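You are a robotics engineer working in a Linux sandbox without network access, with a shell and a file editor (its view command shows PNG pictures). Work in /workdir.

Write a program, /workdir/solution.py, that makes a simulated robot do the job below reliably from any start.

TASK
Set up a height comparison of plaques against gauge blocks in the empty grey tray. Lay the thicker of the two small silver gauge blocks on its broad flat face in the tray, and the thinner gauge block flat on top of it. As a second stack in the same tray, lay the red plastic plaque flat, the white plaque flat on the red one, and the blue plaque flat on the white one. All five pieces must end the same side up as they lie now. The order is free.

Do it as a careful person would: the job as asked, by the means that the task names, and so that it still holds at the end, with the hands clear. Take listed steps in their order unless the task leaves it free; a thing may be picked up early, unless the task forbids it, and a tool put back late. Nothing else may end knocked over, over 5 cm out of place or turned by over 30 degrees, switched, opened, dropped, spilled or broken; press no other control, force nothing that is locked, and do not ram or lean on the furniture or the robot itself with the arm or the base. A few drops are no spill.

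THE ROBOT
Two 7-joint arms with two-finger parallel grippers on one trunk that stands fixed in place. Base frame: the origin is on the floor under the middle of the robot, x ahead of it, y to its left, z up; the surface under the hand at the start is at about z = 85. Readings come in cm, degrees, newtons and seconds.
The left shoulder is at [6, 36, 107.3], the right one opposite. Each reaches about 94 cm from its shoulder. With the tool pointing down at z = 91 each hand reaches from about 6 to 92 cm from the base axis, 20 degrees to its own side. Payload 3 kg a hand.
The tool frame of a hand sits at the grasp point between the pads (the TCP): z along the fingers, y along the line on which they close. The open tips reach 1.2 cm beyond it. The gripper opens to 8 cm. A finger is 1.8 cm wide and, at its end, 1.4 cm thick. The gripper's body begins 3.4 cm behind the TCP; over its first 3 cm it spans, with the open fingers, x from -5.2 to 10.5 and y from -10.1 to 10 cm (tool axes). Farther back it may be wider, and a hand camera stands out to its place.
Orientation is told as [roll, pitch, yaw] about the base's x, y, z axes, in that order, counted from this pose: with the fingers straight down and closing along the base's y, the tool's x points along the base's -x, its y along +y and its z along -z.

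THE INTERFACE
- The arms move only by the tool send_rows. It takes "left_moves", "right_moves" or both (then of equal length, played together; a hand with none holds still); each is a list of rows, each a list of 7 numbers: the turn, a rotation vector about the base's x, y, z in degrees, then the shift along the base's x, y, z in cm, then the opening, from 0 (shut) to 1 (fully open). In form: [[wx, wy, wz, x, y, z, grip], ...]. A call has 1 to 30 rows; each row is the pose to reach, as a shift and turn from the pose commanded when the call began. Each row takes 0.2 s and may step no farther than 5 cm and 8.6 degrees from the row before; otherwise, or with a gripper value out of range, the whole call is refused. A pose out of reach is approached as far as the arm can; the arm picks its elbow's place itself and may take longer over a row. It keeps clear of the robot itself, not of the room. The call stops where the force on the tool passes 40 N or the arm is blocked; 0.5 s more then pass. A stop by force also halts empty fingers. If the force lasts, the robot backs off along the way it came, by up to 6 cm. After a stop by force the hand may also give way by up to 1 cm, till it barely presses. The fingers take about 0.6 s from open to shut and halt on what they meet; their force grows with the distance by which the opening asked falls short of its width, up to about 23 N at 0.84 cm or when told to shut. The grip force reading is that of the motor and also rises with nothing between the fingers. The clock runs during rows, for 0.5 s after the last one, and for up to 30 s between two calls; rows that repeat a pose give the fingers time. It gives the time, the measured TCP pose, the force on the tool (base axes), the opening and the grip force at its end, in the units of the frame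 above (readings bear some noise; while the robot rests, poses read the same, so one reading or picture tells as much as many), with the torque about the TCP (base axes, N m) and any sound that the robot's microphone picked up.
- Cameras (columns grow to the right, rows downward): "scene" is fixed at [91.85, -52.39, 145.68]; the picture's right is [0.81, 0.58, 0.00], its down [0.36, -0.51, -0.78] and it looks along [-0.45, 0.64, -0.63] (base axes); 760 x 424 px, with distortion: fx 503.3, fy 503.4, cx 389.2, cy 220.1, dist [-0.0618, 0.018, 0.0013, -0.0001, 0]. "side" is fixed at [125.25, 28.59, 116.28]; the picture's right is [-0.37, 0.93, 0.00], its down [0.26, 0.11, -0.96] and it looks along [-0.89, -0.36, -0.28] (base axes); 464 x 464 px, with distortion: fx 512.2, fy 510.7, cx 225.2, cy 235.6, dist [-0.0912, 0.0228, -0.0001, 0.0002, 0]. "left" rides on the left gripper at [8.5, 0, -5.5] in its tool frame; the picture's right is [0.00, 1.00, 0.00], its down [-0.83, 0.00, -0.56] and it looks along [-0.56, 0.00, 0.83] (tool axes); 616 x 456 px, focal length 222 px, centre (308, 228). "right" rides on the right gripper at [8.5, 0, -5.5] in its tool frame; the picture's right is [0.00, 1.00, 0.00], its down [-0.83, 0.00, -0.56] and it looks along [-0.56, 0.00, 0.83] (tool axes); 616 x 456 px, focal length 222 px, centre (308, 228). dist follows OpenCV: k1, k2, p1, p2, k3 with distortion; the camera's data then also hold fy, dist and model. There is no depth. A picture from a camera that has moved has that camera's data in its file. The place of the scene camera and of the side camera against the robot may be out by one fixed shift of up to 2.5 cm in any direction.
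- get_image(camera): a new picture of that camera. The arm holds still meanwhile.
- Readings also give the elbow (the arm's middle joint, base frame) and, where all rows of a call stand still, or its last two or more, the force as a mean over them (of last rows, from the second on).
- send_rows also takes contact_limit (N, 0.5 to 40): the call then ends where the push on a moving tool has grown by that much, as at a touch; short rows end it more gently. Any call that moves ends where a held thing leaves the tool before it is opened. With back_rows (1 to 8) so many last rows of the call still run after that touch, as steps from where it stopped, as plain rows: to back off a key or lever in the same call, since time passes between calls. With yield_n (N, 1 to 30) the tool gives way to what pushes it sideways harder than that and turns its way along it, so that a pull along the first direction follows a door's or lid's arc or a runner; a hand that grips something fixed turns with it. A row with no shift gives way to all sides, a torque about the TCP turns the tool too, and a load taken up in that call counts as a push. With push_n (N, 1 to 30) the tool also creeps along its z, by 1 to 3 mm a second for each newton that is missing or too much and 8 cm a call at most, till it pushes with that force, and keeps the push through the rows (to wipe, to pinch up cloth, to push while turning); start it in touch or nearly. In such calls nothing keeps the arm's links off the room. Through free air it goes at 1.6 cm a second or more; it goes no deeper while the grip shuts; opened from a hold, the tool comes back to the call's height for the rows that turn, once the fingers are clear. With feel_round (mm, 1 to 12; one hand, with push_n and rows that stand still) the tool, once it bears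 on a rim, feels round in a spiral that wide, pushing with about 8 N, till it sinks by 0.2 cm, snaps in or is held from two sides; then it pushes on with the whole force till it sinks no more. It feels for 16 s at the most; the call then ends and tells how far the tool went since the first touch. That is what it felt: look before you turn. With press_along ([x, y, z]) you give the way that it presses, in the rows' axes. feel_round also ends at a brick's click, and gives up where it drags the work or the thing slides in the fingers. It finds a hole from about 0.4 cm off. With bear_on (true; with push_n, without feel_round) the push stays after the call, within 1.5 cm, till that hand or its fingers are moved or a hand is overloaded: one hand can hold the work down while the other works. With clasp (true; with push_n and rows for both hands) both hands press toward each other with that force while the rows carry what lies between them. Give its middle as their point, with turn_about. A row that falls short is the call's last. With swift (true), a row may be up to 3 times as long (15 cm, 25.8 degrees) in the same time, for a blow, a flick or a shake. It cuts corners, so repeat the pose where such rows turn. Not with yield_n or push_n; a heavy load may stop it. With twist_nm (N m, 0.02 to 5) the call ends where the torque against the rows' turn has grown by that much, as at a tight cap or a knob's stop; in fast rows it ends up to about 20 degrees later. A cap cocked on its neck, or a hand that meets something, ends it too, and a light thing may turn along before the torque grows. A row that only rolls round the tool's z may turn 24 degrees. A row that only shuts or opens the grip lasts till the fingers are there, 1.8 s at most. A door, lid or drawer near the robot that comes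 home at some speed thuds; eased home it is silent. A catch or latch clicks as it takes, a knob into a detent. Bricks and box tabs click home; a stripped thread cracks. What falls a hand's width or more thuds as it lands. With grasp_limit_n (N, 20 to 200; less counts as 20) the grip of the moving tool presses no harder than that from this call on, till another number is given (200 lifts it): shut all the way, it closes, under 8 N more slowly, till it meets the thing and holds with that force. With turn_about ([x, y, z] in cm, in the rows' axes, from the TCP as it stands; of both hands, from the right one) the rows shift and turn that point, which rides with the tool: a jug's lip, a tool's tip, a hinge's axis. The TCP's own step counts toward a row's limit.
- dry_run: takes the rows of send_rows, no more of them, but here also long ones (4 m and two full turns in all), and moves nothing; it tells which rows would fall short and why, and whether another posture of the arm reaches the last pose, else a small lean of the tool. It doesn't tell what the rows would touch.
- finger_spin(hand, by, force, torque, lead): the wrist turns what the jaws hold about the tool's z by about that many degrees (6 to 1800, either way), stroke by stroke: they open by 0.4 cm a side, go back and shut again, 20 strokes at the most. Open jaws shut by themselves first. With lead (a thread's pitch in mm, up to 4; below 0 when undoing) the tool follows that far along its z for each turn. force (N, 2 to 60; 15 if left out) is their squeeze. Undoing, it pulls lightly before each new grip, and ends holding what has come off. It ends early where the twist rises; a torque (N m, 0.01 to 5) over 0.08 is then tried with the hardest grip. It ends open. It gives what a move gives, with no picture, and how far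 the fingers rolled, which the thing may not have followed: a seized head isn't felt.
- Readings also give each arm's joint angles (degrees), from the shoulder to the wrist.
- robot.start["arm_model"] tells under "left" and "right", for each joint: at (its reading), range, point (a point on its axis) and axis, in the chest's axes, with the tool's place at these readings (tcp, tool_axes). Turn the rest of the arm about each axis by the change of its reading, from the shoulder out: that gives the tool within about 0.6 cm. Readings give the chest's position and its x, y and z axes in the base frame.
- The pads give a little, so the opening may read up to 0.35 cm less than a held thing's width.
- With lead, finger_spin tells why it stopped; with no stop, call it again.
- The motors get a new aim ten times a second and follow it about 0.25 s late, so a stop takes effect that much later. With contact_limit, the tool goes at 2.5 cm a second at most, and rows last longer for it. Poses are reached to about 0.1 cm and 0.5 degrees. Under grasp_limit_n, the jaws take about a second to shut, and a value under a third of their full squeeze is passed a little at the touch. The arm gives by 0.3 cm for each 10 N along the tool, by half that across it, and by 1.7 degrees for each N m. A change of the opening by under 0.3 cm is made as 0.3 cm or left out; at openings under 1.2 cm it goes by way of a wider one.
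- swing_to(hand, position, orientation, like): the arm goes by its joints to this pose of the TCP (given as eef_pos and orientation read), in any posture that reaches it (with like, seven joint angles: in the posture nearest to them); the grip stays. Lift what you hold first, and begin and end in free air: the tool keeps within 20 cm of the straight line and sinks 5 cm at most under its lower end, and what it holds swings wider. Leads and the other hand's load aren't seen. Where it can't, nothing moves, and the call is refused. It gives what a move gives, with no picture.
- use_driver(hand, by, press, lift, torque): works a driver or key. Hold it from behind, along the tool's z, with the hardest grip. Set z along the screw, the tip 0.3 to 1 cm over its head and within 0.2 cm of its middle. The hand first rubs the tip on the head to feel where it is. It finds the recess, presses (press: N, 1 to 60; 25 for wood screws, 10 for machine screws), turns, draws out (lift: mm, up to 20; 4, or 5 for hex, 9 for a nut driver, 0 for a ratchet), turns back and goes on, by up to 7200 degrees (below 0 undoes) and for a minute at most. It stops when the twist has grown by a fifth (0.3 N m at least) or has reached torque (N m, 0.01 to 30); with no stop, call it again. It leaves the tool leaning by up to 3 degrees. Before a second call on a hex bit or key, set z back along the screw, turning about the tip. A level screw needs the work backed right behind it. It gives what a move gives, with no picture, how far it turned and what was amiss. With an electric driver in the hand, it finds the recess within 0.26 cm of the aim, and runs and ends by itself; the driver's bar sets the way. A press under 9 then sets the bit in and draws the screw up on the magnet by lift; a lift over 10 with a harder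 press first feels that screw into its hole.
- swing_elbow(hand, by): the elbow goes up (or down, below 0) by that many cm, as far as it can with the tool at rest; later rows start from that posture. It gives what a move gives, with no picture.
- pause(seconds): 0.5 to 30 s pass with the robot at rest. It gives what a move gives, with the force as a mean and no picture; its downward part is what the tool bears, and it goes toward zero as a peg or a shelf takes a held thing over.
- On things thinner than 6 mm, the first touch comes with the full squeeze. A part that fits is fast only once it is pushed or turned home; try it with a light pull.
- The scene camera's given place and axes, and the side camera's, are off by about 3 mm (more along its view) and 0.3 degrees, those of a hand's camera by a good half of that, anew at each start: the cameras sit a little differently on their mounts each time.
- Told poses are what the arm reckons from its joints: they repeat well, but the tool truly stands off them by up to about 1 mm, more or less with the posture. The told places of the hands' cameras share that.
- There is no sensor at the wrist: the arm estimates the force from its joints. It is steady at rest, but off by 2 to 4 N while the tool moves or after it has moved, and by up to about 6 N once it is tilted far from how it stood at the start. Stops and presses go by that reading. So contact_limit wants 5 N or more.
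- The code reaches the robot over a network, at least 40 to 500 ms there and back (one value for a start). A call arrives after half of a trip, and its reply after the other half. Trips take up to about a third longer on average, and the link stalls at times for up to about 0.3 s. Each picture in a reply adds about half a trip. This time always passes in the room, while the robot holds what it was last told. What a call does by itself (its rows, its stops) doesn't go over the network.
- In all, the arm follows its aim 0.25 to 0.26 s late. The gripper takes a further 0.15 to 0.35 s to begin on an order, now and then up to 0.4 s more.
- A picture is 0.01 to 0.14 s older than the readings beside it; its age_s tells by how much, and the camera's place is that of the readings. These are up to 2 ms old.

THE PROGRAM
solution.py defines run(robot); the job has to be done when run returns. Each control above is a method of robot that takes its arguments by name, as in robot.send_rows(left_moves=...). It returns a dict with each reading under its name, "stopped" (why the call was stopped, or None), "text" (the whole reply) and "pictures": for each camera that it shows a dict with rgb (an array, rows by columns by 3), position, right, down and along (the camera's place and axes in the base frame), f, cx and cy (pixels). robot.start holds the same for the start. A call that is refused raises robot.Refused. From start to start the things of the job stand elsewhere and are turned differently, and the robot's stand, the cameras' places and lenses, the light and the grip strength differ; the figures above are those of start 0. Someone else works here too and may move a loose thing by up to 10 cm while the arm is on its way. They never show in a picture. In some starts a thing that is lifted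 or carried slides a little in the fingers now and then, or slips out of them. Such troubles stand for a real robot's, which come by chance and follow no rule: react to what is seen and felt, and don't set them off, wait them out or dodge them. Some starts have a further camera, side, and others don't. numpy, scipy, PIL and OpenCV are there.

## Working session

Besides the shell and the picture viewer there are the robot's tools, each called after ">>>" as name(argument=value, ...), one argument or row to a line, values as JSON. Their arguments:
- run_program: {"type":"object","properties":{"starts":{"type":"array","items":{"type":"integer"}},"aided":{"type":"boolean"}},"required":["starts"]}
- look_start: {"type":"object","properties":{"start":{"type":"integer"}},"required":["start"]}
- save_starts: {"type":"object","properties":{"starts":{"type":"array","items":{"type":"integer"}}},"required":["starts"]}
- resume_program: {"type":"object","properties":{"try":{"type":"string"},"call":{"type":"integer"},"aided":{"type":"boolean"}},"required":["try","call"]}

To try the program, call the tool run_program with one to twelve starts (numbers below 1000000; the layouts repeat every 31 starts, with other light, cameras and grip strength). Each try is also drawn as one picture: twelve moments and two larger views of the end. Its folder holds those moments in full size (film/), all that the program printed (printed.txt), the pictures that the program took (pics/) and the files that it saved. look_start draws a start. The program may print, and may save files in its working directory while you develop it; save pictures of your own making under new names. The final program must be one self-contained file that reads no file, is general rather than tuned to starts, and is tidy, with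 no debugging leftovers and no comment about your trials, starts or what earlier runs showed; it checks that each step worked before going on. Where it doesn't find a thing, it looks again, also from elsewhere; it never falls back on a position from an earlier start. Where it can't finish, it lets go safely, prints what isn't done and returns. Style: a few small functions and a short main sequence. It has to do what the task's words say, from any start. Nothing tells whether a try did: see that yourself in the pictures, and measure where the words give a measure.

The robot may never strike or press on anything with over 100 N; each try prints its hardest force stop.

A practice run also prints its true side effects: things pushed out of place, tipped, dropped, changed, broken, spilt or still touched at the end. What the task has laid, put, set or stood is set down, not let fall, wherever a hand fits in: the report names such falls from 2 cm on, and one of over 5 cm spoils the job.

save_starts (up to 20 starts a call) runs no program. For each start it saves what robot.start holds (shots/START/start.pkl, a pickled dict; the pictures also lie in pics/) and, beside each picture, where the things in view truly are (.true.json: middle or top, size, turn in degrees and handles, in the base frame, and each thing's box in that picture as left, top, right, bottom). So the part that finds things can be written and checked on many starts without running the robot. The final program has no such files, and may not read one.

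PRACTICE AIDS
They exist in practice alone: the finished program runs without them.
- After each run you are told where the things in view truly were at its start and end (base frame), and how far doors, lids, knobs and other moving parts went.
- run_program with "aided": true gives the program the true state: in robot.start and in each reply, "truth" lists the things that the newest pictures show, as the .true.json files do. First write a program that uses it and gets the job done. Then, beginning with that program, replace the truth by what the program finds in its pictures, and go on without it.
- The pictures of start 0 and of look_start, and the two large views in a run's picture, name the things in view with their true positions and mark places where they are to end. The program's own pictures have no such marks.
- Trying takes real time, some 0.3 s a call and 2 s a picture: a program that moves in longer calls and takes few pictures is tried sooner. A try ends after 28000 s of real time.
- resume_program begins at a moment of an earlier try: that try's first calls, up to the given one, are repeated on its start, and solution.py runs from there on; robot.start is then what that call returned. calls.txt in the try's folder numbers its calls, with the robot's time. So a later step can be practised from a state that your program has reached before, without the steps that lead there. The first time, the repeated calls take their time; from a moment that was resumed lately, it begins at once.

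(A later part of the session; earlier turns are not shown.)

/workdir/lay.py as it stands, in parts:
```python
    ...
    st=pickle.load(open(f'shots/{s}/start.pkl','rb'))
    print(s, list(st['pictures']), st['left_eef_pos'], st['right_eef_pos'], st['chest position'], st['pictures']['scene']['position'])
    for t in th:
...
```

View /tmp/m.png

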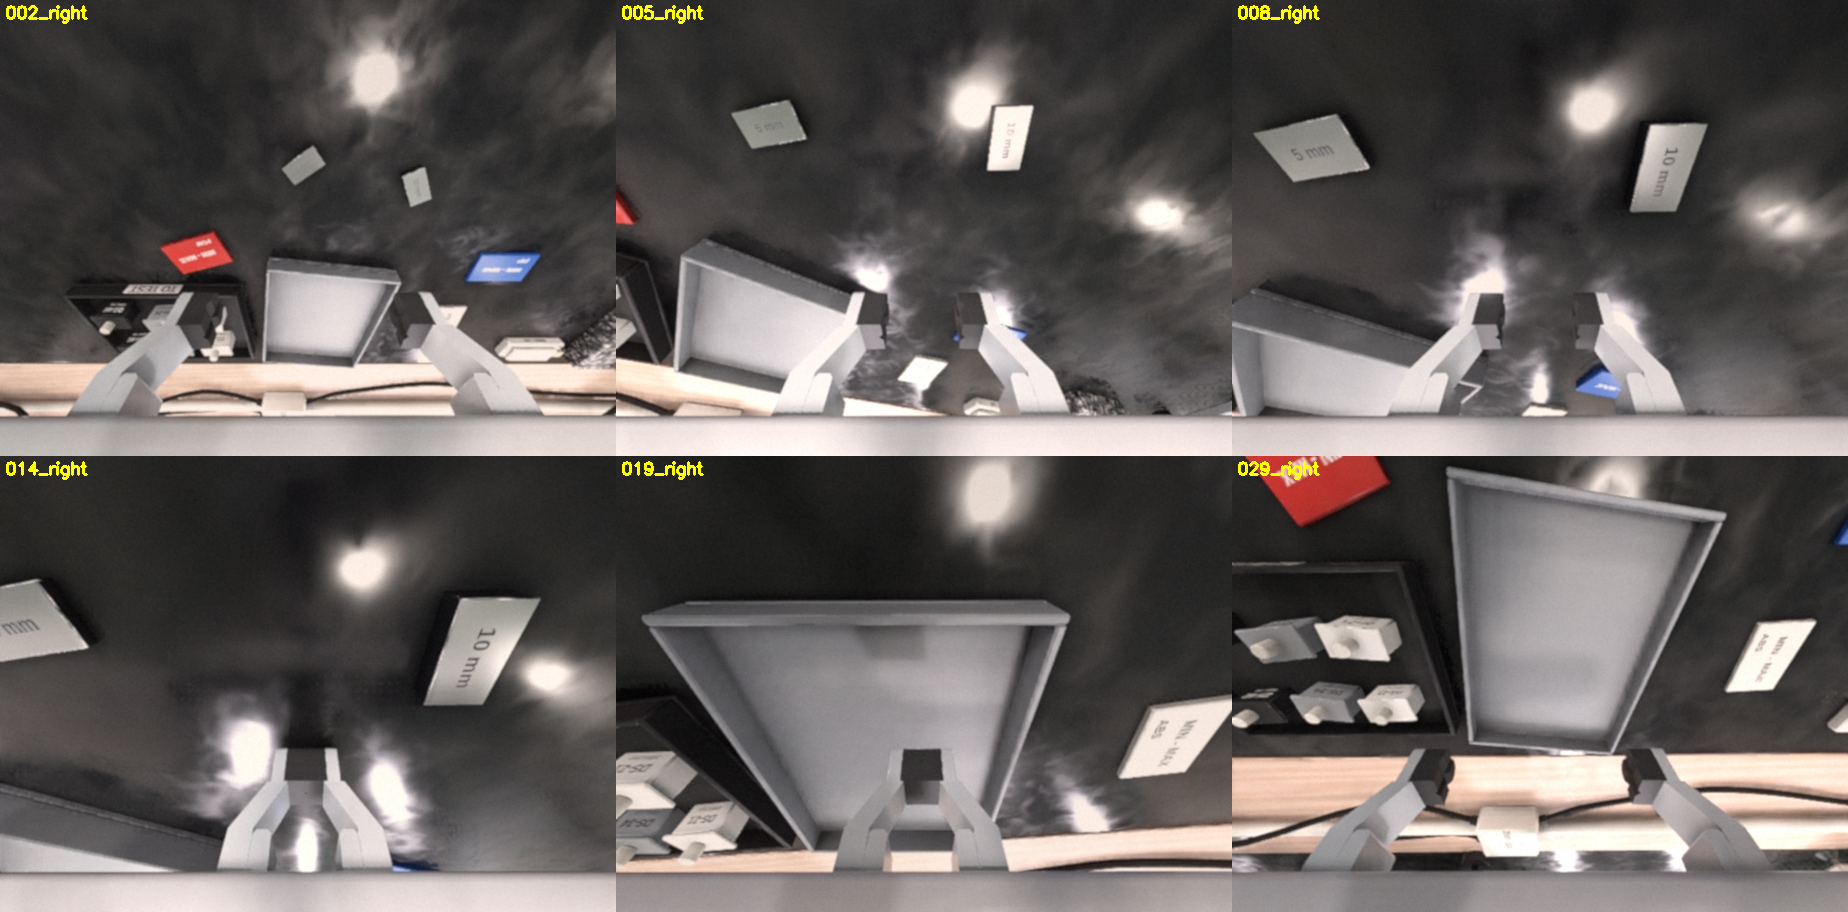

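```bash
mkdir -p /workdir/dev && cd /workdir/dev && cat > vis.py <<'E'
from dataclasses import dataclass, replace

import cv2
import numpy as np
from scipy.spatial.transform import Rotation

# Lengths are in cm and angles in degrees, in the base frame unless said otherwise.
BENCH = 85.0
PLAQUE, TRAY = (7.0, 4.5, 0.5), (22.0, 16.0, 2.2)
THICK, THIN = (3.5, 2.0, 1.0), (3.5, 2.0, 0.5)
CORNERS = np.array([[1, -1], [1, 1], [-1, 1], [-1, -1]])


def heading(yaw):
    return np.stack([np.cos(np.radians(yaw)), np.sin(np.radians(yaw))], -1)


def wrap(angle, period=180):
    return (angle + period / 2) % period - period / 2


@dataclass
class Box:
    """A flat-lying cuboid: middle, direction of its length, height of its top face, size."""
    xy: np.ndarray
    yaw: float
    top: float
    size: tuple

    def to_base(self, local):
        local = np.asarray(local, float)
        return self.xy + local[..., :1] * heading(self.yaw) + local[..., 1:] * heading(self.yaw + 90)

    def to_local(self, xy):
        return (xy - self.xy) @ np.array([heading(self.yaw), heading(self.yaw + 90)]).T

    def corners(self, margin=0.0):
        outline = self.to_base(CORNERS * (np.array(self.size[:2]) / 2 + margin))
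        return np.vstack([lifted(outline, self.top + margin), lifted(outline, self.top - self.size[2] - margin)])


def lifted(xy, z):
    return np.concatenate([xy, np.broadcast_to(z, xy.shape[:-1])[..., None]], -1)


class View:
    """A picture from a hand camera, with a mask of the parts that the hand does not hide."""

    def __init__(self, picture):
        self.rgb = picture["rgb"].astype(np.float32)
        self.shade = cv2.GaussianBlur(np.log(self.rgb + 30), (0, 0), 0.8)
        self.eye = np.array(picture["position"], float)
        self.axes = np.array([picture["right"], picture["down"], picture["along"]], float)
        self.f, self.centre = picture["f"], np.array([picture["cx"], picture["cy"]]) - 0.5
        self.clear = np.pad(np.ones(np.array(self.rgb.shape[:2]) - 6, np.float32), 3)

    def pixels(self, points):
        q = (points - self.eye) @ self.axes.T
        return (q[..., :2] / np.maximum(q[..., 2:], 0.2) * self.f + self.centre).astype(np.float32)

    def hide(self, points):
        cv2.fillConvexPoly(self.clear, cv2.convexHull(self.pixels(points)).astype(np.int32), 0)


def sample(image, pixels):
    flat = pixels.reshape(pixels.shape[0], -1, 2).astype(np.float32)
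    return cv2.remap(image, flat, None, cv2.INTER_LINEAR).reshape(pixels.shape[:-1] + image.shape[2:])


def hand_parts(width):
    """Point sets round the two fingers and the gripper's body, in the tool frame."""
    inner = width / 2 - 0.15
    finger = np.array([[x, inner + y, z] for x in (-1.15, 1.15)
                       for y, z in ((0, 1.45), (1.75, 1.45), (3.1, -2.4), (3.1, -4.0), (0, -4.0))])
    body = np.array([[x, y, z] for x in (-3.0, 3.0) for y in (-11, 11) for z in (-3.6, -7.0)])
    return finger, finger * [1, -1, 1], body


def edge_contrast(view, box, poses):
    """Contrast across the box's edges for each pose (x, y, yaw), and which pieces of edge show.

    Both arrays are indexed [pose, top or bottom edge, side, stretch of that side]."""
    half = np.array(box.size[:2]) / 2
    first, last = CORNERS * half, np.roll(CORNERS, -1, 0) * half
    local = first[:, None] + np.linspace(0.06, 0.94, 24)[None, :, None] * (last - first)[:, None]
    along, across = (heading(poses[:, 2] + turn)[:, None, None] for turn in (0, 90))
    xy = poses[:, None, None, :2] + local[..., :1] * along + local[..., 1:] * across
    pixels = np.stack([view.pixels(lifted(xy, z)) for z in (box.top, box.top - box.size[2])], 1)
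    tangent = pixels[..., -1:, :] - pixels[..., :1, :]
    normal = tangent[..., ::-1] * [1, -1] / (np.linalg.norm(tangent, axis=-1, keepdims=True) + 1e-6)
    step = sample(view.shade, pixels + 1.2 * normal) - sample(view.shade, pixels - 1.2 * normal)
    contrast = np.linalg.norm(step.reshape(-1, 2, 4, 6, 4, 3).mean(4), axis=-1)
    shown = sample(view.clear, pixels).reshape(-1, 2, 4, 6, 4).min(4) > 0.99
    eye = box.to_local(view.eye[:2])
    shown[:, 1] &= (np.array([eye[0], eye[1], -eye[0], -eye[1]]) > np.tile(half, 2) + 1.5)[:, None]
    return contrast, shown


def fit(view, box, slack=0.4):
    """The box shifted and turned onto its edges in the picture, and the share of its outline found."""
    grid = np.mgrid[-4:5, -4:5, -2:3].reshape(3, -1).T * [0.25, 0.25, 25 / box.size[0]]
    pose = np.array([*box.xy, box.yaw])
    while slack > 0.03:
        contrast, shown = edge_contrast(view, box, pose + grid * slack)
        steady = shown.mean(0) > 0.7
        pose = pose + grid[(np.log1p(contrast / 0.1) * shown * steady).sum((1, 2, 3)).argmax()] * slack
        slack *= 0.4
    box = replace(box, xy=pose[:2], yaw=pose[2])
    return box, support(view, box)


def support(view, box):
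    """How well a sharp edge runs along each side of the box (0 to 1; nan for a hidden side)."""
    pose = np.array([[*box.xy, box.yaw]])
    contrast, shown = edge_contrast(view, box, pose)
    found = (contrast ** 2 / (contrast ** 2 + 0.12 ** 2) * shown)[0].max(0)
    count = shown[0].any(0).sum(1)
    return np.where(count >= 2, found.sum(1) / np.maximum(count, 1), np.nan)


def outlines(view, size, top, low, high, count):
    """Rough boxes of this size whose outline shows between two corners on the plane z = top."""
    cell = size[1] / 12
    fine = int(np.ceil(cell / 0.2))
    shape = ((np.array(high) - low) / cell).astype(int)
    xy = (np.moveaxis(np.mgrid[:shape[0] * fine, :shape[1] * fine], 0, -1) + 0.5) * cell / fine + low
    pixels = view.pixels(lifted(xy, top))
    shade, clear = (cv2.resize(sample(image, pixels), shape[::-1], interpolation=cv2.INTER_AREA)
                    for image in (view.shade, view.clear))
    slope = (cv2.Sobel(shade, -1, 0, 1) + 1j * cv2.Sobel(shade, -1, 1, 0)) / 4
    field = (slope ** 2).sum(2) * (cv2.erode(clear, None) > 0.99)
    field = np.pad(field / (abs(field) + 0.15 ** 2), 16).astype(np.complex64)
    half = np.array(size[:2]) / 2 / cell
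    first, last = CORNERS * half, np.roll(CORNERS, -1, 0) * half
    local = first[:, None] + np.linspace(0.12, 0.88, 7)[None, :, None] * (last - first)[:, None]
    best, best_yaw = np.zeros(shape, np.float32), np.zeros(shape)
    for yaw in range(0, 180, 5):
        lengthwise = (field * np.complex64(np.exp(-2j * np.radians(yaw)))).real.copy()
        shifts = np.round(Box(np.array([16, 16]), yaw, top, size).to_base(local)).astype(int)
        sides = [sign * sum(lengthwise[i:i + shape[0], j:j + shape[1]] for i, j in side) / 7
                 for sign, side in zip((1, -1, 1, -1), shifts)]
        score = (sum(sides) + 2 * np.minimum.reduce(sides)) / 6
        best_yaw[score > best] = yaw
        best = np.maximum(best, score)
    peaks = np.argwhere((best == cv2.dilate(best, np.ones((9, 9)))) & (best > 0.3))
    peaks = sorted(peaks, key=lambda p: -best[tuple(p)])[:count]
    return [(Box((p + 0.5) * cell + low, best_yaw[tuple(p)], top, size), best[tuple(p)]) for p in peaks]
E
cat > t1.py <<'E'
import pickle,json,glob,time,sys
from vis import *
np.set_printoptions(precision=2,suppress=True,linewidth=200)
def truth(s):
    th=[]
    for f in sorted(glob.glob(f'../shots/{s}/pics/*.true.json')):
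        for t in json.load(open(f))['things']:
            t=dict(t); t.pop('box',None)
            if t not in th: th.append(t)
    o=[]
    for t in th:
        if t['name'] in('gauge block','test plaque'): o.append(Box(np.array(t['centre'][:2]),t['yaw'],t['foot_top_z'][1],tuple(t['size'])))
        if t['name']=='tested sample tray': o.append(Box(np.array(t['top'][:2]),t['yaw'],87.2,TRAY))
    return o
def view(st,h):
    v=View(st['pictures'][h])
    R=Rotation.from_euler('xyz',st[h+'_orientation'],degrees=True).as_matrix()@np.diag([-1,1,-1])
    for p in hand_parts(st[h+'_gripper_width']): v.hide(p@R.T+st[h+'_eef_pos'])
    return v
if __name__=='__main__':
  ims=[]
  for s in range(6):
    st=pickle.load(open(f'../shots/{s}/start.pkl','rb')); T=truth(s)
    v=view(st,'right'); im=(v.rgb*(0.6+0.4*v.clear[...,None])).astype(np.uint8).copy()
    for size in (THIN,PLAQUE,TRAY):
        t0=time.time(); c=outlines(v,size,BENCH+size[2],(35,-45),(98,42),6); t1=time.time()
        for b,sc in c:
            b,q=fit(v,b,size[1]/12*1.5)
            tt=min((t for t in T if t.size[0]==size[0]),key=lambda t:np.linalg.norm(t.xy-b.xy))
            ok=np.linalg.norm(tt.xy-b.xy)<1.5
            print(s,size,'%.2f'%sc,b.xy,q,('OK',b.xy-tt.xy,round(wrap(b.yaw-tt.yaw),1),tt.size[2]) if ok else '')
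            cv2.polylines(im,[np.round(v.pixels(b.corners()[:4])*16).astype(np.int32)],True,(0,255,0) if ok else (255,0,255),1,cv2.LINE_AA,4)
        print('   t',round(t1-t0,2),round(time.time()-t1,2))
    ims.append(im[...,::-1])
  cv2.imwrite('/tmp/m.png',np.vstack([np.hstack(ims[:3]),np.hstack(ims[3:])]))
E
python3 t1.py | head -60
```

```text
0 (3.5, 2.0, 0.5) 0.90 [ 53.38 -10.32] [0.99 0.99 0.98 0.99] ('OK', array([ 0.27, -0.02]), np.float64(1.1), 0.5)
0 (3.5, 2.0, 0.5) 0.87 [55.57  0.92] [0.98 0.99 0.99 0.99] ('OK', array([0.57, 0.52]), np.float64(1.4), 1.0)
0 (3.5, 2.0, 0.5) 0.55 [ 86.06 -20.01] [0.89 0.99 0.98 0.98] 
0 (3.5, 2.0, 0.5) 0.54 [ 86.56 -35.85] [0.94 0.96 0.91 0.98] 
0 (3.5, 2.0, 0.5) 0.53 [ 74.28 -36.86] [0.98 0.92 0.59 0.98] 
0 (3.5, 2.0, 0.5) 0.46 [ 77.7  -35.73] [0.78 0.85 0.95 0.95] 
   t 0.16 0.2
0 (7.0, 4.5, 0.5) 0.78 [66.4  14.25] [0.97 0.98 0.97 0.95] ('OK', array([0.4 , 0.15]), np.float64(3.7), 0.5)
0 (7.0, 4.5, 0.5) 0.64 [ 69.25 -23.09] [0.94 0.96 0.83 0.89] 
0 (7.0, 4.5, 0.5) 0.63 [ 64.18 -23.13] [0.74 0.98 0.98 0.79] ('OK', array([ 0.48, -0.13]), np.float64(-0.2), 0.5)
0 (7.0, 4.5, 0.5) 0.62 [ 79.57 -36.78] [0.95 0.79 0.96 0.73] 
0 (7.0, 4.5, 0.5) 0.56 [ 86.18 -36.2 ] [0.99 0.79 0.85 0.94] 
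0 (7.0, 4.5, 0.5) 0.55 [ 37.68 -17.09] [0.58 0.69 0.75 0.49] 
   t 0.03 0.26
0 (22.0, 16.0, 2.2) 0.60 [ 76.24 -27.11] [0.99 0.93 0.67 0.34] 
0 (22.0, 16.0, 2.2) 0.32 [ 54.69 -21.93] [0.26 0.06 0.63 0.51] 
0 (22.0, 16.0, 2.2) 0.32 [ 76.32 -11.07] [0.91 0.8  0.92  nan] 
0 (22.0, 16.0, 2.2) 0.30 [56.09 -9.59] [0.06 0.44 0.21 0.46] 
   t 0.02 0.22
1 (3.5, 2.0, 0.5) 0.94 [56.93 -9.07] [0.99 0.99 0.99 0.99] ('OK', array([ 0.03, -0.17]), np.float64(-0.7), 0.5)
1 (3.5, 2.0, 0.5) 0.90 [55.18 -3.53] [0.99 0.99 0.99 0.99] ('OK', array([0.08, 0.17]), np.float64(-0.5), 1.0)
1 (3.5, 2.0, 0.5) 0.48 [ 83.24 -42.49] [0.85 0.42 0.99 0.99] 
1 (3.5, 2.0, 0.5) 0.38 [ 76.22 -36.05] [0.79 0.46 0.99 0.99] 
1 (3.5, 2.0, 0.5) 0.37 [ 76.04 -42.48] [0.81 0.35 0.99 0.97] 
1 (3.5, 2.0, 0.5) 0.37 [62.73  4.98] [0.98 0.84 0.41 0.98] 
   t 0.12 0.19
1 (7.0, 4.5, 0.5) 0.98 [60.82  4.43] [0.98 0.98 0.97 0.98] ('OK', array([ 0.02, -0.27]), np.float64(0.2), 0.5)
1 (7.0, 4.5, 0.5) 0.98 [70.8   9.68] [0.99 0.99 0.99 0.99] ('OK', array([-0.1 , -0.32]), np.float64(-0.1), 0.5)
1 (7.0, 4.5, 0.5) 0.97 [ 56.49 -26.09] [0.98 0.98 0.98 0.98] ('OK', array([-0.01, -0.19]), np.float64(0.2), 0.5)
1 (7.0, 4.5, 0.5) 0.68 [ 81.54 -37.37] [0.99 0.79 0.99 0.97] 
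1 (7.0, 4.5, 0.5) 0.63 [ 74.09 -37.15] [0.85 0.64 0.99 0.83] 
1 (7.0, 4.5, 0.5) 0.58 [ 49.92 -18.69] [0.7  0.59 0.65 0.67] 
   t 0.03 0.24
1 (22.0, 16.0, 2.2) 0.50 [ 75.97 -14.54] [ nan 0.99 0.98 0.87] ('OK', array([-0.13, -0.14]), np.float64(-0.3), 2.2)
1 (22.0, 16.0, 2.2) 0.37 [ 63.12 -30.11] [0.35 0.02 0.68 0.63] 
1 (22.0, 16.0, 2.2) 0.36 [ 80.61 -36.03] [0.73 0.6  0.74 0.89] 
1 (22.0, 16.0, 2.2) 0.33 [ 58.08 -23.91] [0.58 0.04 0.05 0.87] 
   t 0.02 0.21
2 (3.5, 2.0, 0.5) 0.95 [51.61  2.93] [0.99 0.99 0.99 0.99] ('OK', array([ 0.01, -0.17]), np.float64(1.0), 0.5)
2 (3.5, 2.0, 0.5) 0.88 [58.07  7.57] [0.98 0.99 0.98 0.99] ('OK', array([0.07, 0.17]), np.float64(-0.8), 1.0)
2 (3.5, 2.0, 0.5) 0.56 [ 85.07 -31.42] [0.99 0.83 0.41 0.84] 
2 (3.5, 2.0, 0.5) 0.51 [ 87.57 -29.9 ] [0.91 0.83 0.97 0.93] 
2 (3.5, 2.0, 0.5) 0.51 [ 89.14 -31.82] [0.99 0.95 0.94 0.84] 
2 (3.5, 2.0, 0.5) 0.50 [ 80.37 -22.65] [0.99 0.99 0.91 0.6 ] 
   t 0.13 0.19
2 (7.0, 4.5, 0.5) 0.97 [65.34 19.02] [0.98 0.97 0.98 0.98] ('OK', array([ 0.04, -0.28]), np.float64(-0.1), 0.5)
2 (7.0, 4.5, 0.5) 0.96 [60.3  -6.19] [0.98 0.97 0.96 0.98] ('OK', array([-0.  , -0.19]), np.float64(-0.1), 0.5)
2 (7.0, 4.5, 0.5) 0.95 [77.23 27.6 ] [0.99 0.99 0.99 0.99] ('OK', array([-0.07, -0.4 ]), np.float64(0.6), 0.5)
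2 (7.0, 4.5, 0.5) 0.74 [ 85.81 -18.05] [0.99 0.87 0.99 0.92] 
2 (7.0, 4.5, 0.5) 0.67 [ 87.18 -24.3 ] [0.98 0.87 0.99 0.93] 
2 (7.0, 4.5, 0.5) 0.66 [ 78.21 -17.98] [0.98 0.8  0.91 0.81] 
   t 0.03 0.24
2 (22.0, 16.0, 2.2) 0.64 [ 81.03 -23.99] [0.81 0.97 0.94 0.99] 
2 (22.0, 16.0, 2.2) 0.56 [81.06  0.8 ] [0.99 0.98 0.97 0.96] ('OK', array([-0.14, -0.2 ]), np.float64(-0.2), 2.2)
2 (22.0, 16.0, 2.2) 0.39 [63.97  7.25] [0.49 0.35 0.49 0.73] 
2 (22.0, 16.0, 2.2) 0.35 [ 65.97 -15.85] [0.61 0.42 0.07 0.54] 
2 (22.0, 16.0, 2.2) 0.32 [76.56 18.59] [0.92 0.4  0.47 0.54] 
   t 0.02 0.26
3 (3.5, 2.0, 0.5) 0.91 [54.77  4.66] [0.99 0.98 0.99 0.99] ('OK', array([-0.02,  0.66]), np.float64(1.6), 1.0)
3 (3.5, 2.0, 0.5) 0.91 [56.19 -1.43] [0.99 0.99 0.99 0.99] ('OK', array([-0.11,  0.17]), np.float64(0.1), 0.5)
```

View /tmp/m.png

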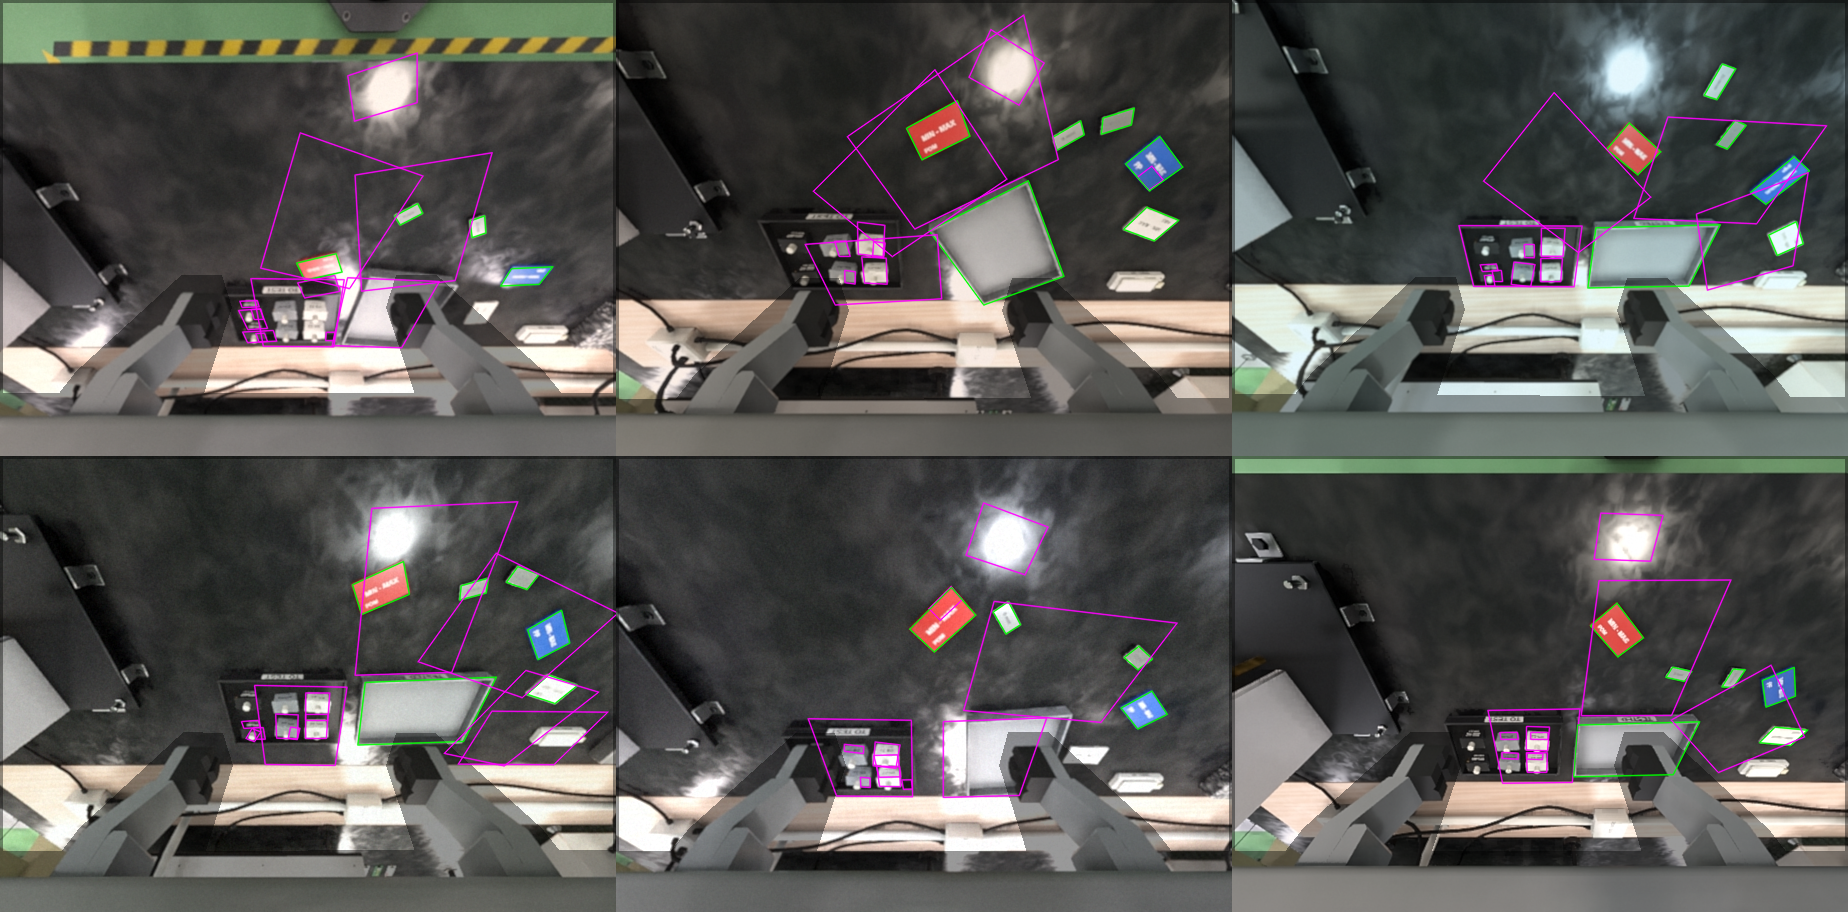

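```bash
cd /workdir/dev && cat > t2.py <<'E'
from t1 import *
for s in range(31):
    th=[]
    for f in sorted(glob.glob(f'../shots/{s}/pics/*.true.json')):
        th+=json.load(open(f))['things']
    T=truth(s)
    sp=[t['centre'] for t in th if t['name']=='thickness gauge spindle']
    pl=[b for b in T if b.size[0]==7]
    o=[Box(np.array(t['centre'][:2]),t['yaw'],0,tuple(t['size'])) for t in th if t['name'] in('lamp module','sample tray') ]
    def gap(a,b):
        t=np.linspace(0,1,30)[:,None]; c=a.corners()[:4,:2]
        p=np.vstack([c[i]*t+c[i-1]*(1-t) for i in range(4)])
        return np.linalg.norm(np.maximum(abs(b.to_local(p))-np.array(b.size[:2])/2,0),axis=1).min()
    g=[min(gap(a,b) for b in T+o if b is not a) for a in T if a.size!=TRAY]
    print(s,sp[:1],[round(float(np.linalg.norm(b.xy-sp[0][:2])),1) for b in pl[1:]] if sp else '',np.array(g))
# shelf front edge from left/right pictures
ims=[]
for s in (0,20):
  st=pickle.load(open(f'../shots/{s}/start.pkl','rb'))
  ims.append(cv2.resize(st['pictures']['side']['rgb'][...,::-1],(600,600)))
st=pickle.load(open(f'../shots/7/start.pkl','rb'))
ims.append(cv2.resize(st['pictures']['scene']['rgb'][:300,250:700,::-1],(900,600)))
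cv2.imwrite('/tmp/m.png',np.hstack(ims[1:]))
E
python3 t2.py
```

```text
0 [[77.0, 40.0, 100.7]] [29.2, 28.1] [7.09 7.09 2.08 5.34 5.34]
1 [[77.0, 40.0, 100.7]] [30.6, 38.8] [1.8  1.79 9.11 3.18 3.18]
2 [[77.0, 50.0, 100.7]] [22.0, 32.9] [4.19 4.19 7.83 8.02 6.83]
3 [[82.0, 45.0, 100.7]] [26.5, 37.0] [2.03 2.03 6.78 4.62 4.62]
4 [[77.0, 45.0, 100.7]] [34.5, 32.0] [6.15 2.12 2.12 2.72 5.7 ]
5 [[82.0, 40.0, 100.7]] [24.9, 35.9] [4.72 6.04 7.81 4.94 4.72]
6 [[77.0, 40.0, 100.7]] [28.6, 39.5] [ 3.18  3.96  3.96 12.42  3.18]
7 [[72.0, 45.0, 100.7]] [30.1, 28.7] [14.19  6.22  6.22  2.2   2.2 ]
8 []  [ 3.34  3.34 14.3   1.45  1.45]
9 []  [ 4.06  4.06  5.34  5.26 11.29]
10 [[82.0, 40.0, 100.7]] [32.5, 28.9] [ 9.41  4.4  13.38  3.22  5.62]
11 [[82.0, 40.0, 100.7]] [30.7, 29.4] [4.02 7.13 7.13 3.44 9.71]
12 []  [12.44  8.39  8.39  3.06  3.31]
13 [[77.0, 45.0, 100.7]] [35.9, 33.6] [12.38  4.49  4.49  2.43  2.43]
14 [[72.0, 45.0, 100.7]] [37.9, 28.4] [7.5  6.8  7.49 1.87 7.27]
15 [[77.0, 40.0, 100.7]] [30.3, 25.4] [7.81 5.6  5.94 3.4  4.53]
16 [[82.0, 40.0, 100.7]] [25.1, 30.0] [10.3   6.14  6.14  2.23  6.51]
17 []  [3.56 6.65 4.72 6.86 6.86]
18 []  [2.14 5.11 6.65 4.48 2.14]
19 [[72.0, 40.0, 100.7]] [32.1, 23.5] [1.75 1.75 6.16 3.7  4.82]
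20 [[82.0, 50.0, 100.7]] [33.6, 34.3] [ 3.4  12.17 14.98  2.35  2.35]
21 [[77.0, 40.0, 100.7]] [26.8, 31.8] [5.95 5.95 7.75 1.29 1.29]
22 [[82.0, 45.0, 100.7]] [34.1, 34.7] [ 8.86 10.32  5.8   1.97  1.97]
23 [[77.0, 50.0, 100.7]] [26.0, 33.2] [9.75 5.96 5.96 5.44 5.44]
24 [[72.0, 40.0, 100.7]] [32.0, 43.8] [2.9  6.02 7.52 5.79 2.9 ]
25 [[77.0, 45.0, 100.7]] [27.3, 34.3] [10.58  3.37  3.37  4.35  4.35]
26 []  [ 4.71 12.46  5.15  8.13  4.71]
27 [[82.0, 45.0, 100.7]] [28.2, 25.7] [ 5.23  8.52 11.71  3.24  5.11]
28 []  [6.   5.26 8.87 5.93 7.42]
29 []  [7.59 7.73 4.67 2.08 7.59]
30 [[82.0, 40.0, 100.7]] [35.5, 35.9] [7.32 3.98 3.98 4.36 4.36]
```

View /tmp/m.png

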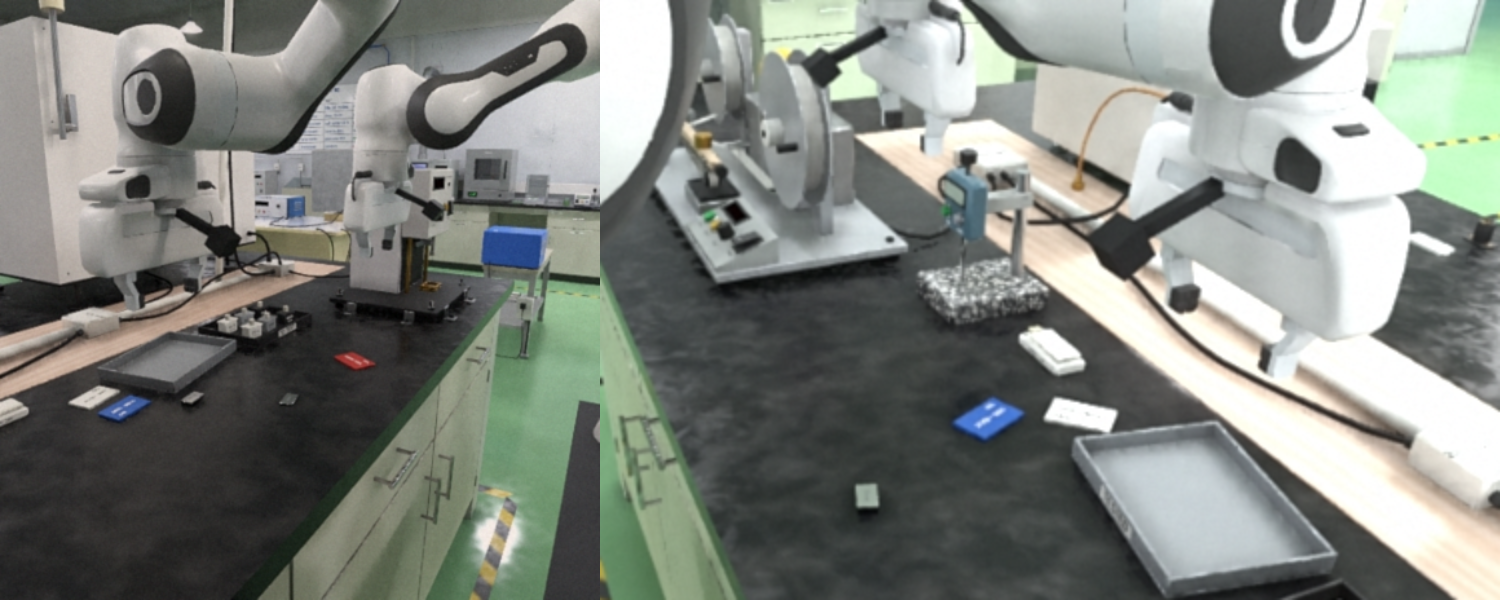

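```bash
cd /workdir/dev && cat > mot.py <<'E'

TIP = 1.27          # from the TCP to the fingertips
FLOOR = BENCH + 0.4
CARRY = BENCH + 4.5 + TIP
SIZES = {"thick": THICK, "thin": THIN, "red": PLAQUE, "white": PLAQUE, "blue": PLAQUE}
BASES = {"thick": "tray", "thin": "thick", "red": "tray", "white": "red", "blue": "white"}
MAX_STRETCH = 71.4


@dataclass
class Pose:
    """A TCP pose: fingers down, turned by yaw, their tips leaning forward by lean."""
    xy: np.ndarray
    z: float
    yaw: float = 0.0
    lean: float = 0.0

    def rotation(self):
        return Rotation.from_euler("yz", [-self.lean, self.yaw], degrees=True)


class Arm:
    def __init__(self, robot, side):
        self.robot, self.side, self.readings = robot, side, robot.start
        self.outward = 1 if side == "left" else -1
        self.shoulder = np.add(robot.start["chest position"], robot.start["arm_model"][side]["point"][0])
        self.opening = 8.0
        self.pose = Pose(self.tcp()[:2], self.tcp()[2], self.read("orientation")[2])

    def read(self, name):
        return self.readings[f"{self.side}_{name}"]

    def tcp(self):
        return np.array(self.read("eef_pos"))

    def rotation(self):
        return Rotation.from_euler("xyz", self.read("orientation"), degrees=True)

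    def stretch(self, pose):
        """How far from the shoulder the wrist has to be for this pose (inf if it cannot turn so)."""
        down = pose.rotation().apply([0, 0, -1])
        flange = np.array([*pose.xy, pose.z]) - 20.7 * down - self.shoulder
        if abs(wrap(pose.yaw - self.bearing(pose.xy), 360)) > 108:
            return np.inf
        return np.hypot(np.linalg.norm(np.cross(flange, down)) - 8.8, flange @ down)

    def bearing(self, xy):
        return np.degrees(np.arctan2(xy[1] - self.shoulder[1], xy[0] - self.shoulder[0]))

    def send(self, poses, **options):
        """Play these poses as rows; returns why the call stopped, or None."""
        back = self.rotation().inv()
        rows = [[*(p.rotation() * back).as_rotvec(degrees=True), *([*p.xy, p.z] - self.tcp()), self.opening / 8]
                for p in poses]
        self.readings = self.robot.send_rows(**{f"{self.side}_moves": np.array(rows).tolist()}, **options)
        stopped = self.readings["stopped"]
        self.pose = replace(poses[-1], xy=self.tcp()[:2], z=self.tcp()[2])
        return stopped

    def move(self, goal, speed=3.5, **options):
        roll, pitch, yaw = self.read("orientation")
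        here = np.array([*self.tcp(), self.pose.yaw + wrap(yaw - self.pose.yaw, 360), -pitch])
        bearing = self.bearing(goal.xy)
        way = np.array([*goal.xy, goal.z, bearing + wrap(goal.yaw - bearing, 360), goal.lean]) - here
        count = int(max(np.linalg.norm(way[:3]) / speed, np.linalg.norm(way[3:]) / 7.5)) + 1
        poses = [Pose(p[:2], *p[2:]) for p in here + np.linspace(0, 1, count + 1)[1:, None] * way]
        for first in range(0, count, 20):
            stopped = self.send(poses[first:first + 20], **options)
            if stopped:
                return stopped

    def lower(self, goal, expected):
        """Sink on the goal till the hand touches, slowly near the expected height; True on a touch."""
        heights = np.r_[np.arange(self.pose.z, expected + 0.6, -0.5)[1:], np.arange(expected + 0.6, goal.z, -0.15), goal.z]
        return self.send([replace(goal, z=z) for z in heights[-30:]], contact_limit=6) is not None

    def set_opening(self, opening):
        self.opening = float(np.clip(opening, 0, 8))
        self.readings = self.robot.send_rows(**{f"{self.side}_moves": [[0, 0, 0, 0, 0, 0, self.opening / 8]]})
        return self.read("gripper_width")

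    def park(self):
        spot = Pose(np.array([36.0, 35.0 * self.outward]), BENCH + 27)
        if np.linalg.norm(self.pose.xy - spot.xy) > 1:
            self.move(spot, 4.5)


@dataclass
class Grip:
    """How a piece is held: the hand's turn against it, how far its middle lies ahead, the hand's lean."""
    turn: float
    ahead: float
    lean: float

    def span(self, piece):
        return piece.size[0] if self.turn % 180 else piece.size[1]

    def pose(self, piece):
        """The hand's pose with its fingertips level with the piece's underside."""
        yaw, lean = piece.yaw + self.turn, np.radians(self.lean)
        return Pose(piece.xy - (self.ahead + TIP * np.sin(lean)) * heading(yaw),
                    piece.top - piece.size[2] + TIP * np.cos(lean) + 0.9 * np.sin(lean), yaw, self.lean)

    def fingers(self, piece):
        """Points round the two fingertips as they stand against the piece."""
        ring = np.array([[x - self.ahead, side * (self.span(piece) / 2 + y)]
                         for x in (-0.9, 0, 0.9) for y in (0.7, 1.4) for side in (-1, 1)])
        return replace(piece, yaw=piece.yaw + self.turn).to_base(ring)


def grips(piece):
    for turn in (0, 90, 180, 270):
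        length = piece.size[1] if turn % 180 else piece.size[0]
        for share in (0, 0.15, -0.15, 0.28, -0.28):
            for lean in (0, 7, 14):
                yield Grip(turn, share * length, lean), 1.5 * (turn % 180 > 0) + 10 * share ** 2 + 0.4 * lean


def distance(box, points):
    """Distance of the points from the box's footprint; negative inside it."""
    out = abs(box.to_local(points)) - np.array(box.size[:2]) / 2
    return np.linalg.norm(np.maximum(out, 0), axis=-1) + np.minimum(out.max(-1), 0)
E
cat > aided_main.py <<'E'

import pickle
LOG = []

def run(robot):
    np.set_printoptions(precision=2, suppress=True)
    arms = [Arm(robot, "right"), Arm(robot, "left")]
    things = {}
    def update(truth):
        for t in truth:
            if t['name'] == 'tested sample tray':
                things['tray'] = Box(np.array(t['top'][:2]), t['yaw'], 87.2, TRAY)
            if t['name'] == 'gauge block':
                things['thick' if t['size'][2] > .7 else 'thin'] = Box(np.array(t['centre'][:2]), t['yaw'], t['foot_top_z'][1], tuple(t['size']))
        pl = [Box(np.array(t['centre'][:2]), t['yaw'], t['foot_top_z'][1], PLAQUE) for t in truth if t['name'] == 'test plaque']
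        if len(pl) == 3:
            things.update(zip(('red', 'white', 'blue'), pl))
        return pl
    def look(arm, tag, name=None):
        r = robot.get_image(camera=arm.side)
        pl = update(r['truth'])
        if name in ('red', 'white', 'blue') and 0 < len(pl) < 3:
            c = [p for p in pl if not any(np.linalg.norm(p.xy - things[o].xy) + abs(p.top - things[o].top) < 0.4 for o in ('red', 'white', 'blue') if o != name)]
            if len(c) == 1: things[name] = c[0]
        pic = dict(r['pictures'][arm.side]); pic['rgb'] = cv2.imencode('.png', pic['rgb'])[1]
        LOG.append(dict(tag=tag, name=name, side=arm.side, pic=pic, truth=r['truth'], things=dict(things), tcp=arm.tcp(), ori=arm.read('orientation'), width=arm.read('gripper_width')))
    def say(arm, what, *a):
        print('%6.1f' % arm.readings['time'], arm.side, what, arm.tcp(), arm.read('orientation'), arm.read('wrist_force'), arm.read('gripper_width'), (arm.readings['stopped'] or '')[:70], *a)
    update(robot.start['truth'])
    def room(points, name):
        d = [distance(b, points) for n, b in things.items() if n not in (name, 'tray')]
        d.append(abs(distance(things['tray'], points) + 0.2) - 0.5)
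        return np.min(d)
    def effort(arm, pose):
        s = max(arm.stretch(pose), arm.stretch(replace(pose, z=CARRY)))
        return np.inf if s > MAX_STRETCH else max(0, s - 68) ** 2 / 4
    def sites(name):
        size, tray = SIZES[name], things['tray']
        out = []
        for turn in (0, 90):
            half = np.array([size[0] / 2 + 1.7, size[1] / 2 + 3.0])[::-1 if turn else 1]
            free = np.array(TRAY[:2]) / 2 - half
            for u in (-1, 1):
                for v in (-1, 0, 1):
                    b = Box(tray.to_base(free * [u, v]), tray.yaw + turn, FLOOR + size[2], size)
                    o = things['thick' if name == 'red' else 'red']
                    if distance(tray, o.xy) > 0 or np.sign(tray.to_local(o.xy)[0]) != u: out.append(b)
        return out
    def best(arm, name, goals):
        piece = things[name]; res = (np.inf, None, None)
        for g, c in grips(piece):
            c += effort(arm, g.pose(piece))
            if c >= res[0]: continue
            r = room(g.fingers(piece), name)
            c += np.inf if r < 0.5 else 3 * max(0, 1.6 - r) ** 2
            for goal in goals:
                for flip in (0, 180):
                    gl = replace(goal, yaw=goal.yaw + flip)
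                    c2 = c + effort(arm, g.pose(gl)) + (np.inf if g.turn % 180 and gl.top - gl.size[2] > BENCH + .1 else 0)
                    if c2 < res[0]: res = (c2, g, gl)
        return res
    try:
        arms[1].park()
        a = arms[0]
        for xy in ((50, -22), (50, 6), (66, 8), (69, -18)):
            a.move(Pose(np.array(xy, float), BENCH + 20), 4.5); say(a, 'survey'); look(a, 'survey')
        for name in SIZES:
            for attempt in range(6):
                base = BASES[name]
                goals = sites(name) if base == 'tray' else [replace(things[base], top=things[base].top + SIZES[name][2], size=SIZES[name])]
                opts = [(*best(a, name, goals), a, True) for a in arms]
                spots = [np.array([x, y], float) for x in range(48, 68, 2) for y in range(-10, 11, 2)]
                spot = max(spots, key=lambda p: min(room(p, name), 8) - 0.05 * np.linalg.norm(p - [60, 0]))
                relay = [Box(spot, 0, BENCH + SIZES[name][2], SIZES[name])]
                for a in arms:
                    c, g, gl = best(a, name, relay); opts.append((c + 5 + 20 * (np.linalg.norm(things[name].xy - spot) < 8), g, gl, a, False))
                cost, grip, goal, arm, final = min(opts, key=lambda o: o[0])
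                print('PLAN', name, arm.side, round(cost, 1), grip, goal, final)
                [a for a in arms if a is not arm][0].park()
                piece = things[name]
                pose = grip.pose(piece)
                hover = replace(pose, z=pose.z + 9)
                while arm.stretch(hover) > 70: hover.xy = hover.xy - 0.5 * heading(arm.bearing(hover.xy))
                arm.opening = min(8, grip.span(piece) + 2 * np.clip(room(grip.fingers(piece), name) / 2, 0.35, 0.8))
                arm.move(hover); say(arm, 'hover'); look(arm, 'hover', name)
                if np.linalg.norm(things[name].xy - piece.xy) > 0.5: print('MOVED', name, piece.xy, things[name].xy); continue
                arm.move(replace(pose, z=CARRY)); say(arm, 'near'); look(arm, 'near', name)
                if np.linalg.norm(things[name].xy - piece.xy) > 0.5: print('MOVED2', name, piece.xy, things[name].xy); arm.move(hover); continue
                t = arm.lower(replace(pose, z=pose.z - 0.6), pose.z); say(arm, 'touch', t, 'err', arm.tcp() - [*pose.xy, pose.z])
                w = arm.set_opening(0); say(arm, 'shut')
                if abs(w - grip.span(piece)) > 0.5:
                    arm.set_opening(8); arm.move(hover); look(arm, 'missed', name); continue
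                arm.move(replace(pose, z=CARRY), 1.5); say(arm, 'lifted'); look(arm, 'lifted', name)
                p2 = grip.pose(goal)
                tray0 = things['tray']
                st = arm.move(replace(p2, z=CARRY), 2.5) if arm.read('gripper_width') > 1 else 'x'
                say(arm, 'carried'); look(arm, 'carried', name)
                if st or arm.read('gripper_width') < 1:
                    print('LOST', [t for t in LOG[-1]['truth'] if t['name'] in ('gauge block', 'test plaque')])
                    arm.set_opening(8); arm.move(replace(arm.pose, z=BENCH + 14, xy=arm.pose.xy - 4 * heading(arm.bearing(arm.pose.xy)))); look(arm, 'lost', name); continue
                print('   held', things[name].xy - goal.xy, wrap(things[name].yaw - goal.yaw), things[name].top - arm.pose.z)
                if np.linalg.norm(things['tray'].xy - tray0.xy) > 0.5:
                    print('TRAY MOVED', tray0, things['tray']); p2 = pose; final = False; arm.move(replace(p2, z=CARRY), 2.5)
                t = arm.lower(replace(p2, z=p2.z - 0.6), p2.z); say(arm, 'laid', t, 'err', arm.tcp() - [*p2.xy, p2.z])
                arm.set_opening(grip.span(piece) + 1.0)
                arm.move(replace(p2, z=CARRY), 1.5); say(arm, 'left'); look(arm, 'laid', name)
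                print('   laid', things[name].xy - goal.xy, wrap(things[name].yaw - goal.yaw), things[name].top)
                arm.move(replace(arm.pose, z=BENCH + 12, xy=arm.pose.xy - 3 * heading(arm.bearing(arm.pose.xy)))); look(arm, 'laid2', name)
                if final: break
        for a in arms: a.park()
        a = arms[0]
        for xy in ((66, 8), (69, -18)):
            a.move(Pose(np.array(xy, float), BENCH + 20), 4.5); look(a, 'final')
    finally:
        for l in LOG: l['things'] = {k: dict(v.__dict__) for k, v in l['things'].items()}
        pickle.dump(LOG, open('log.pkl', 'wb'))
E
cat vis.py mot.py aided_main.py > ../solution.py
```

```text
(no output)
```

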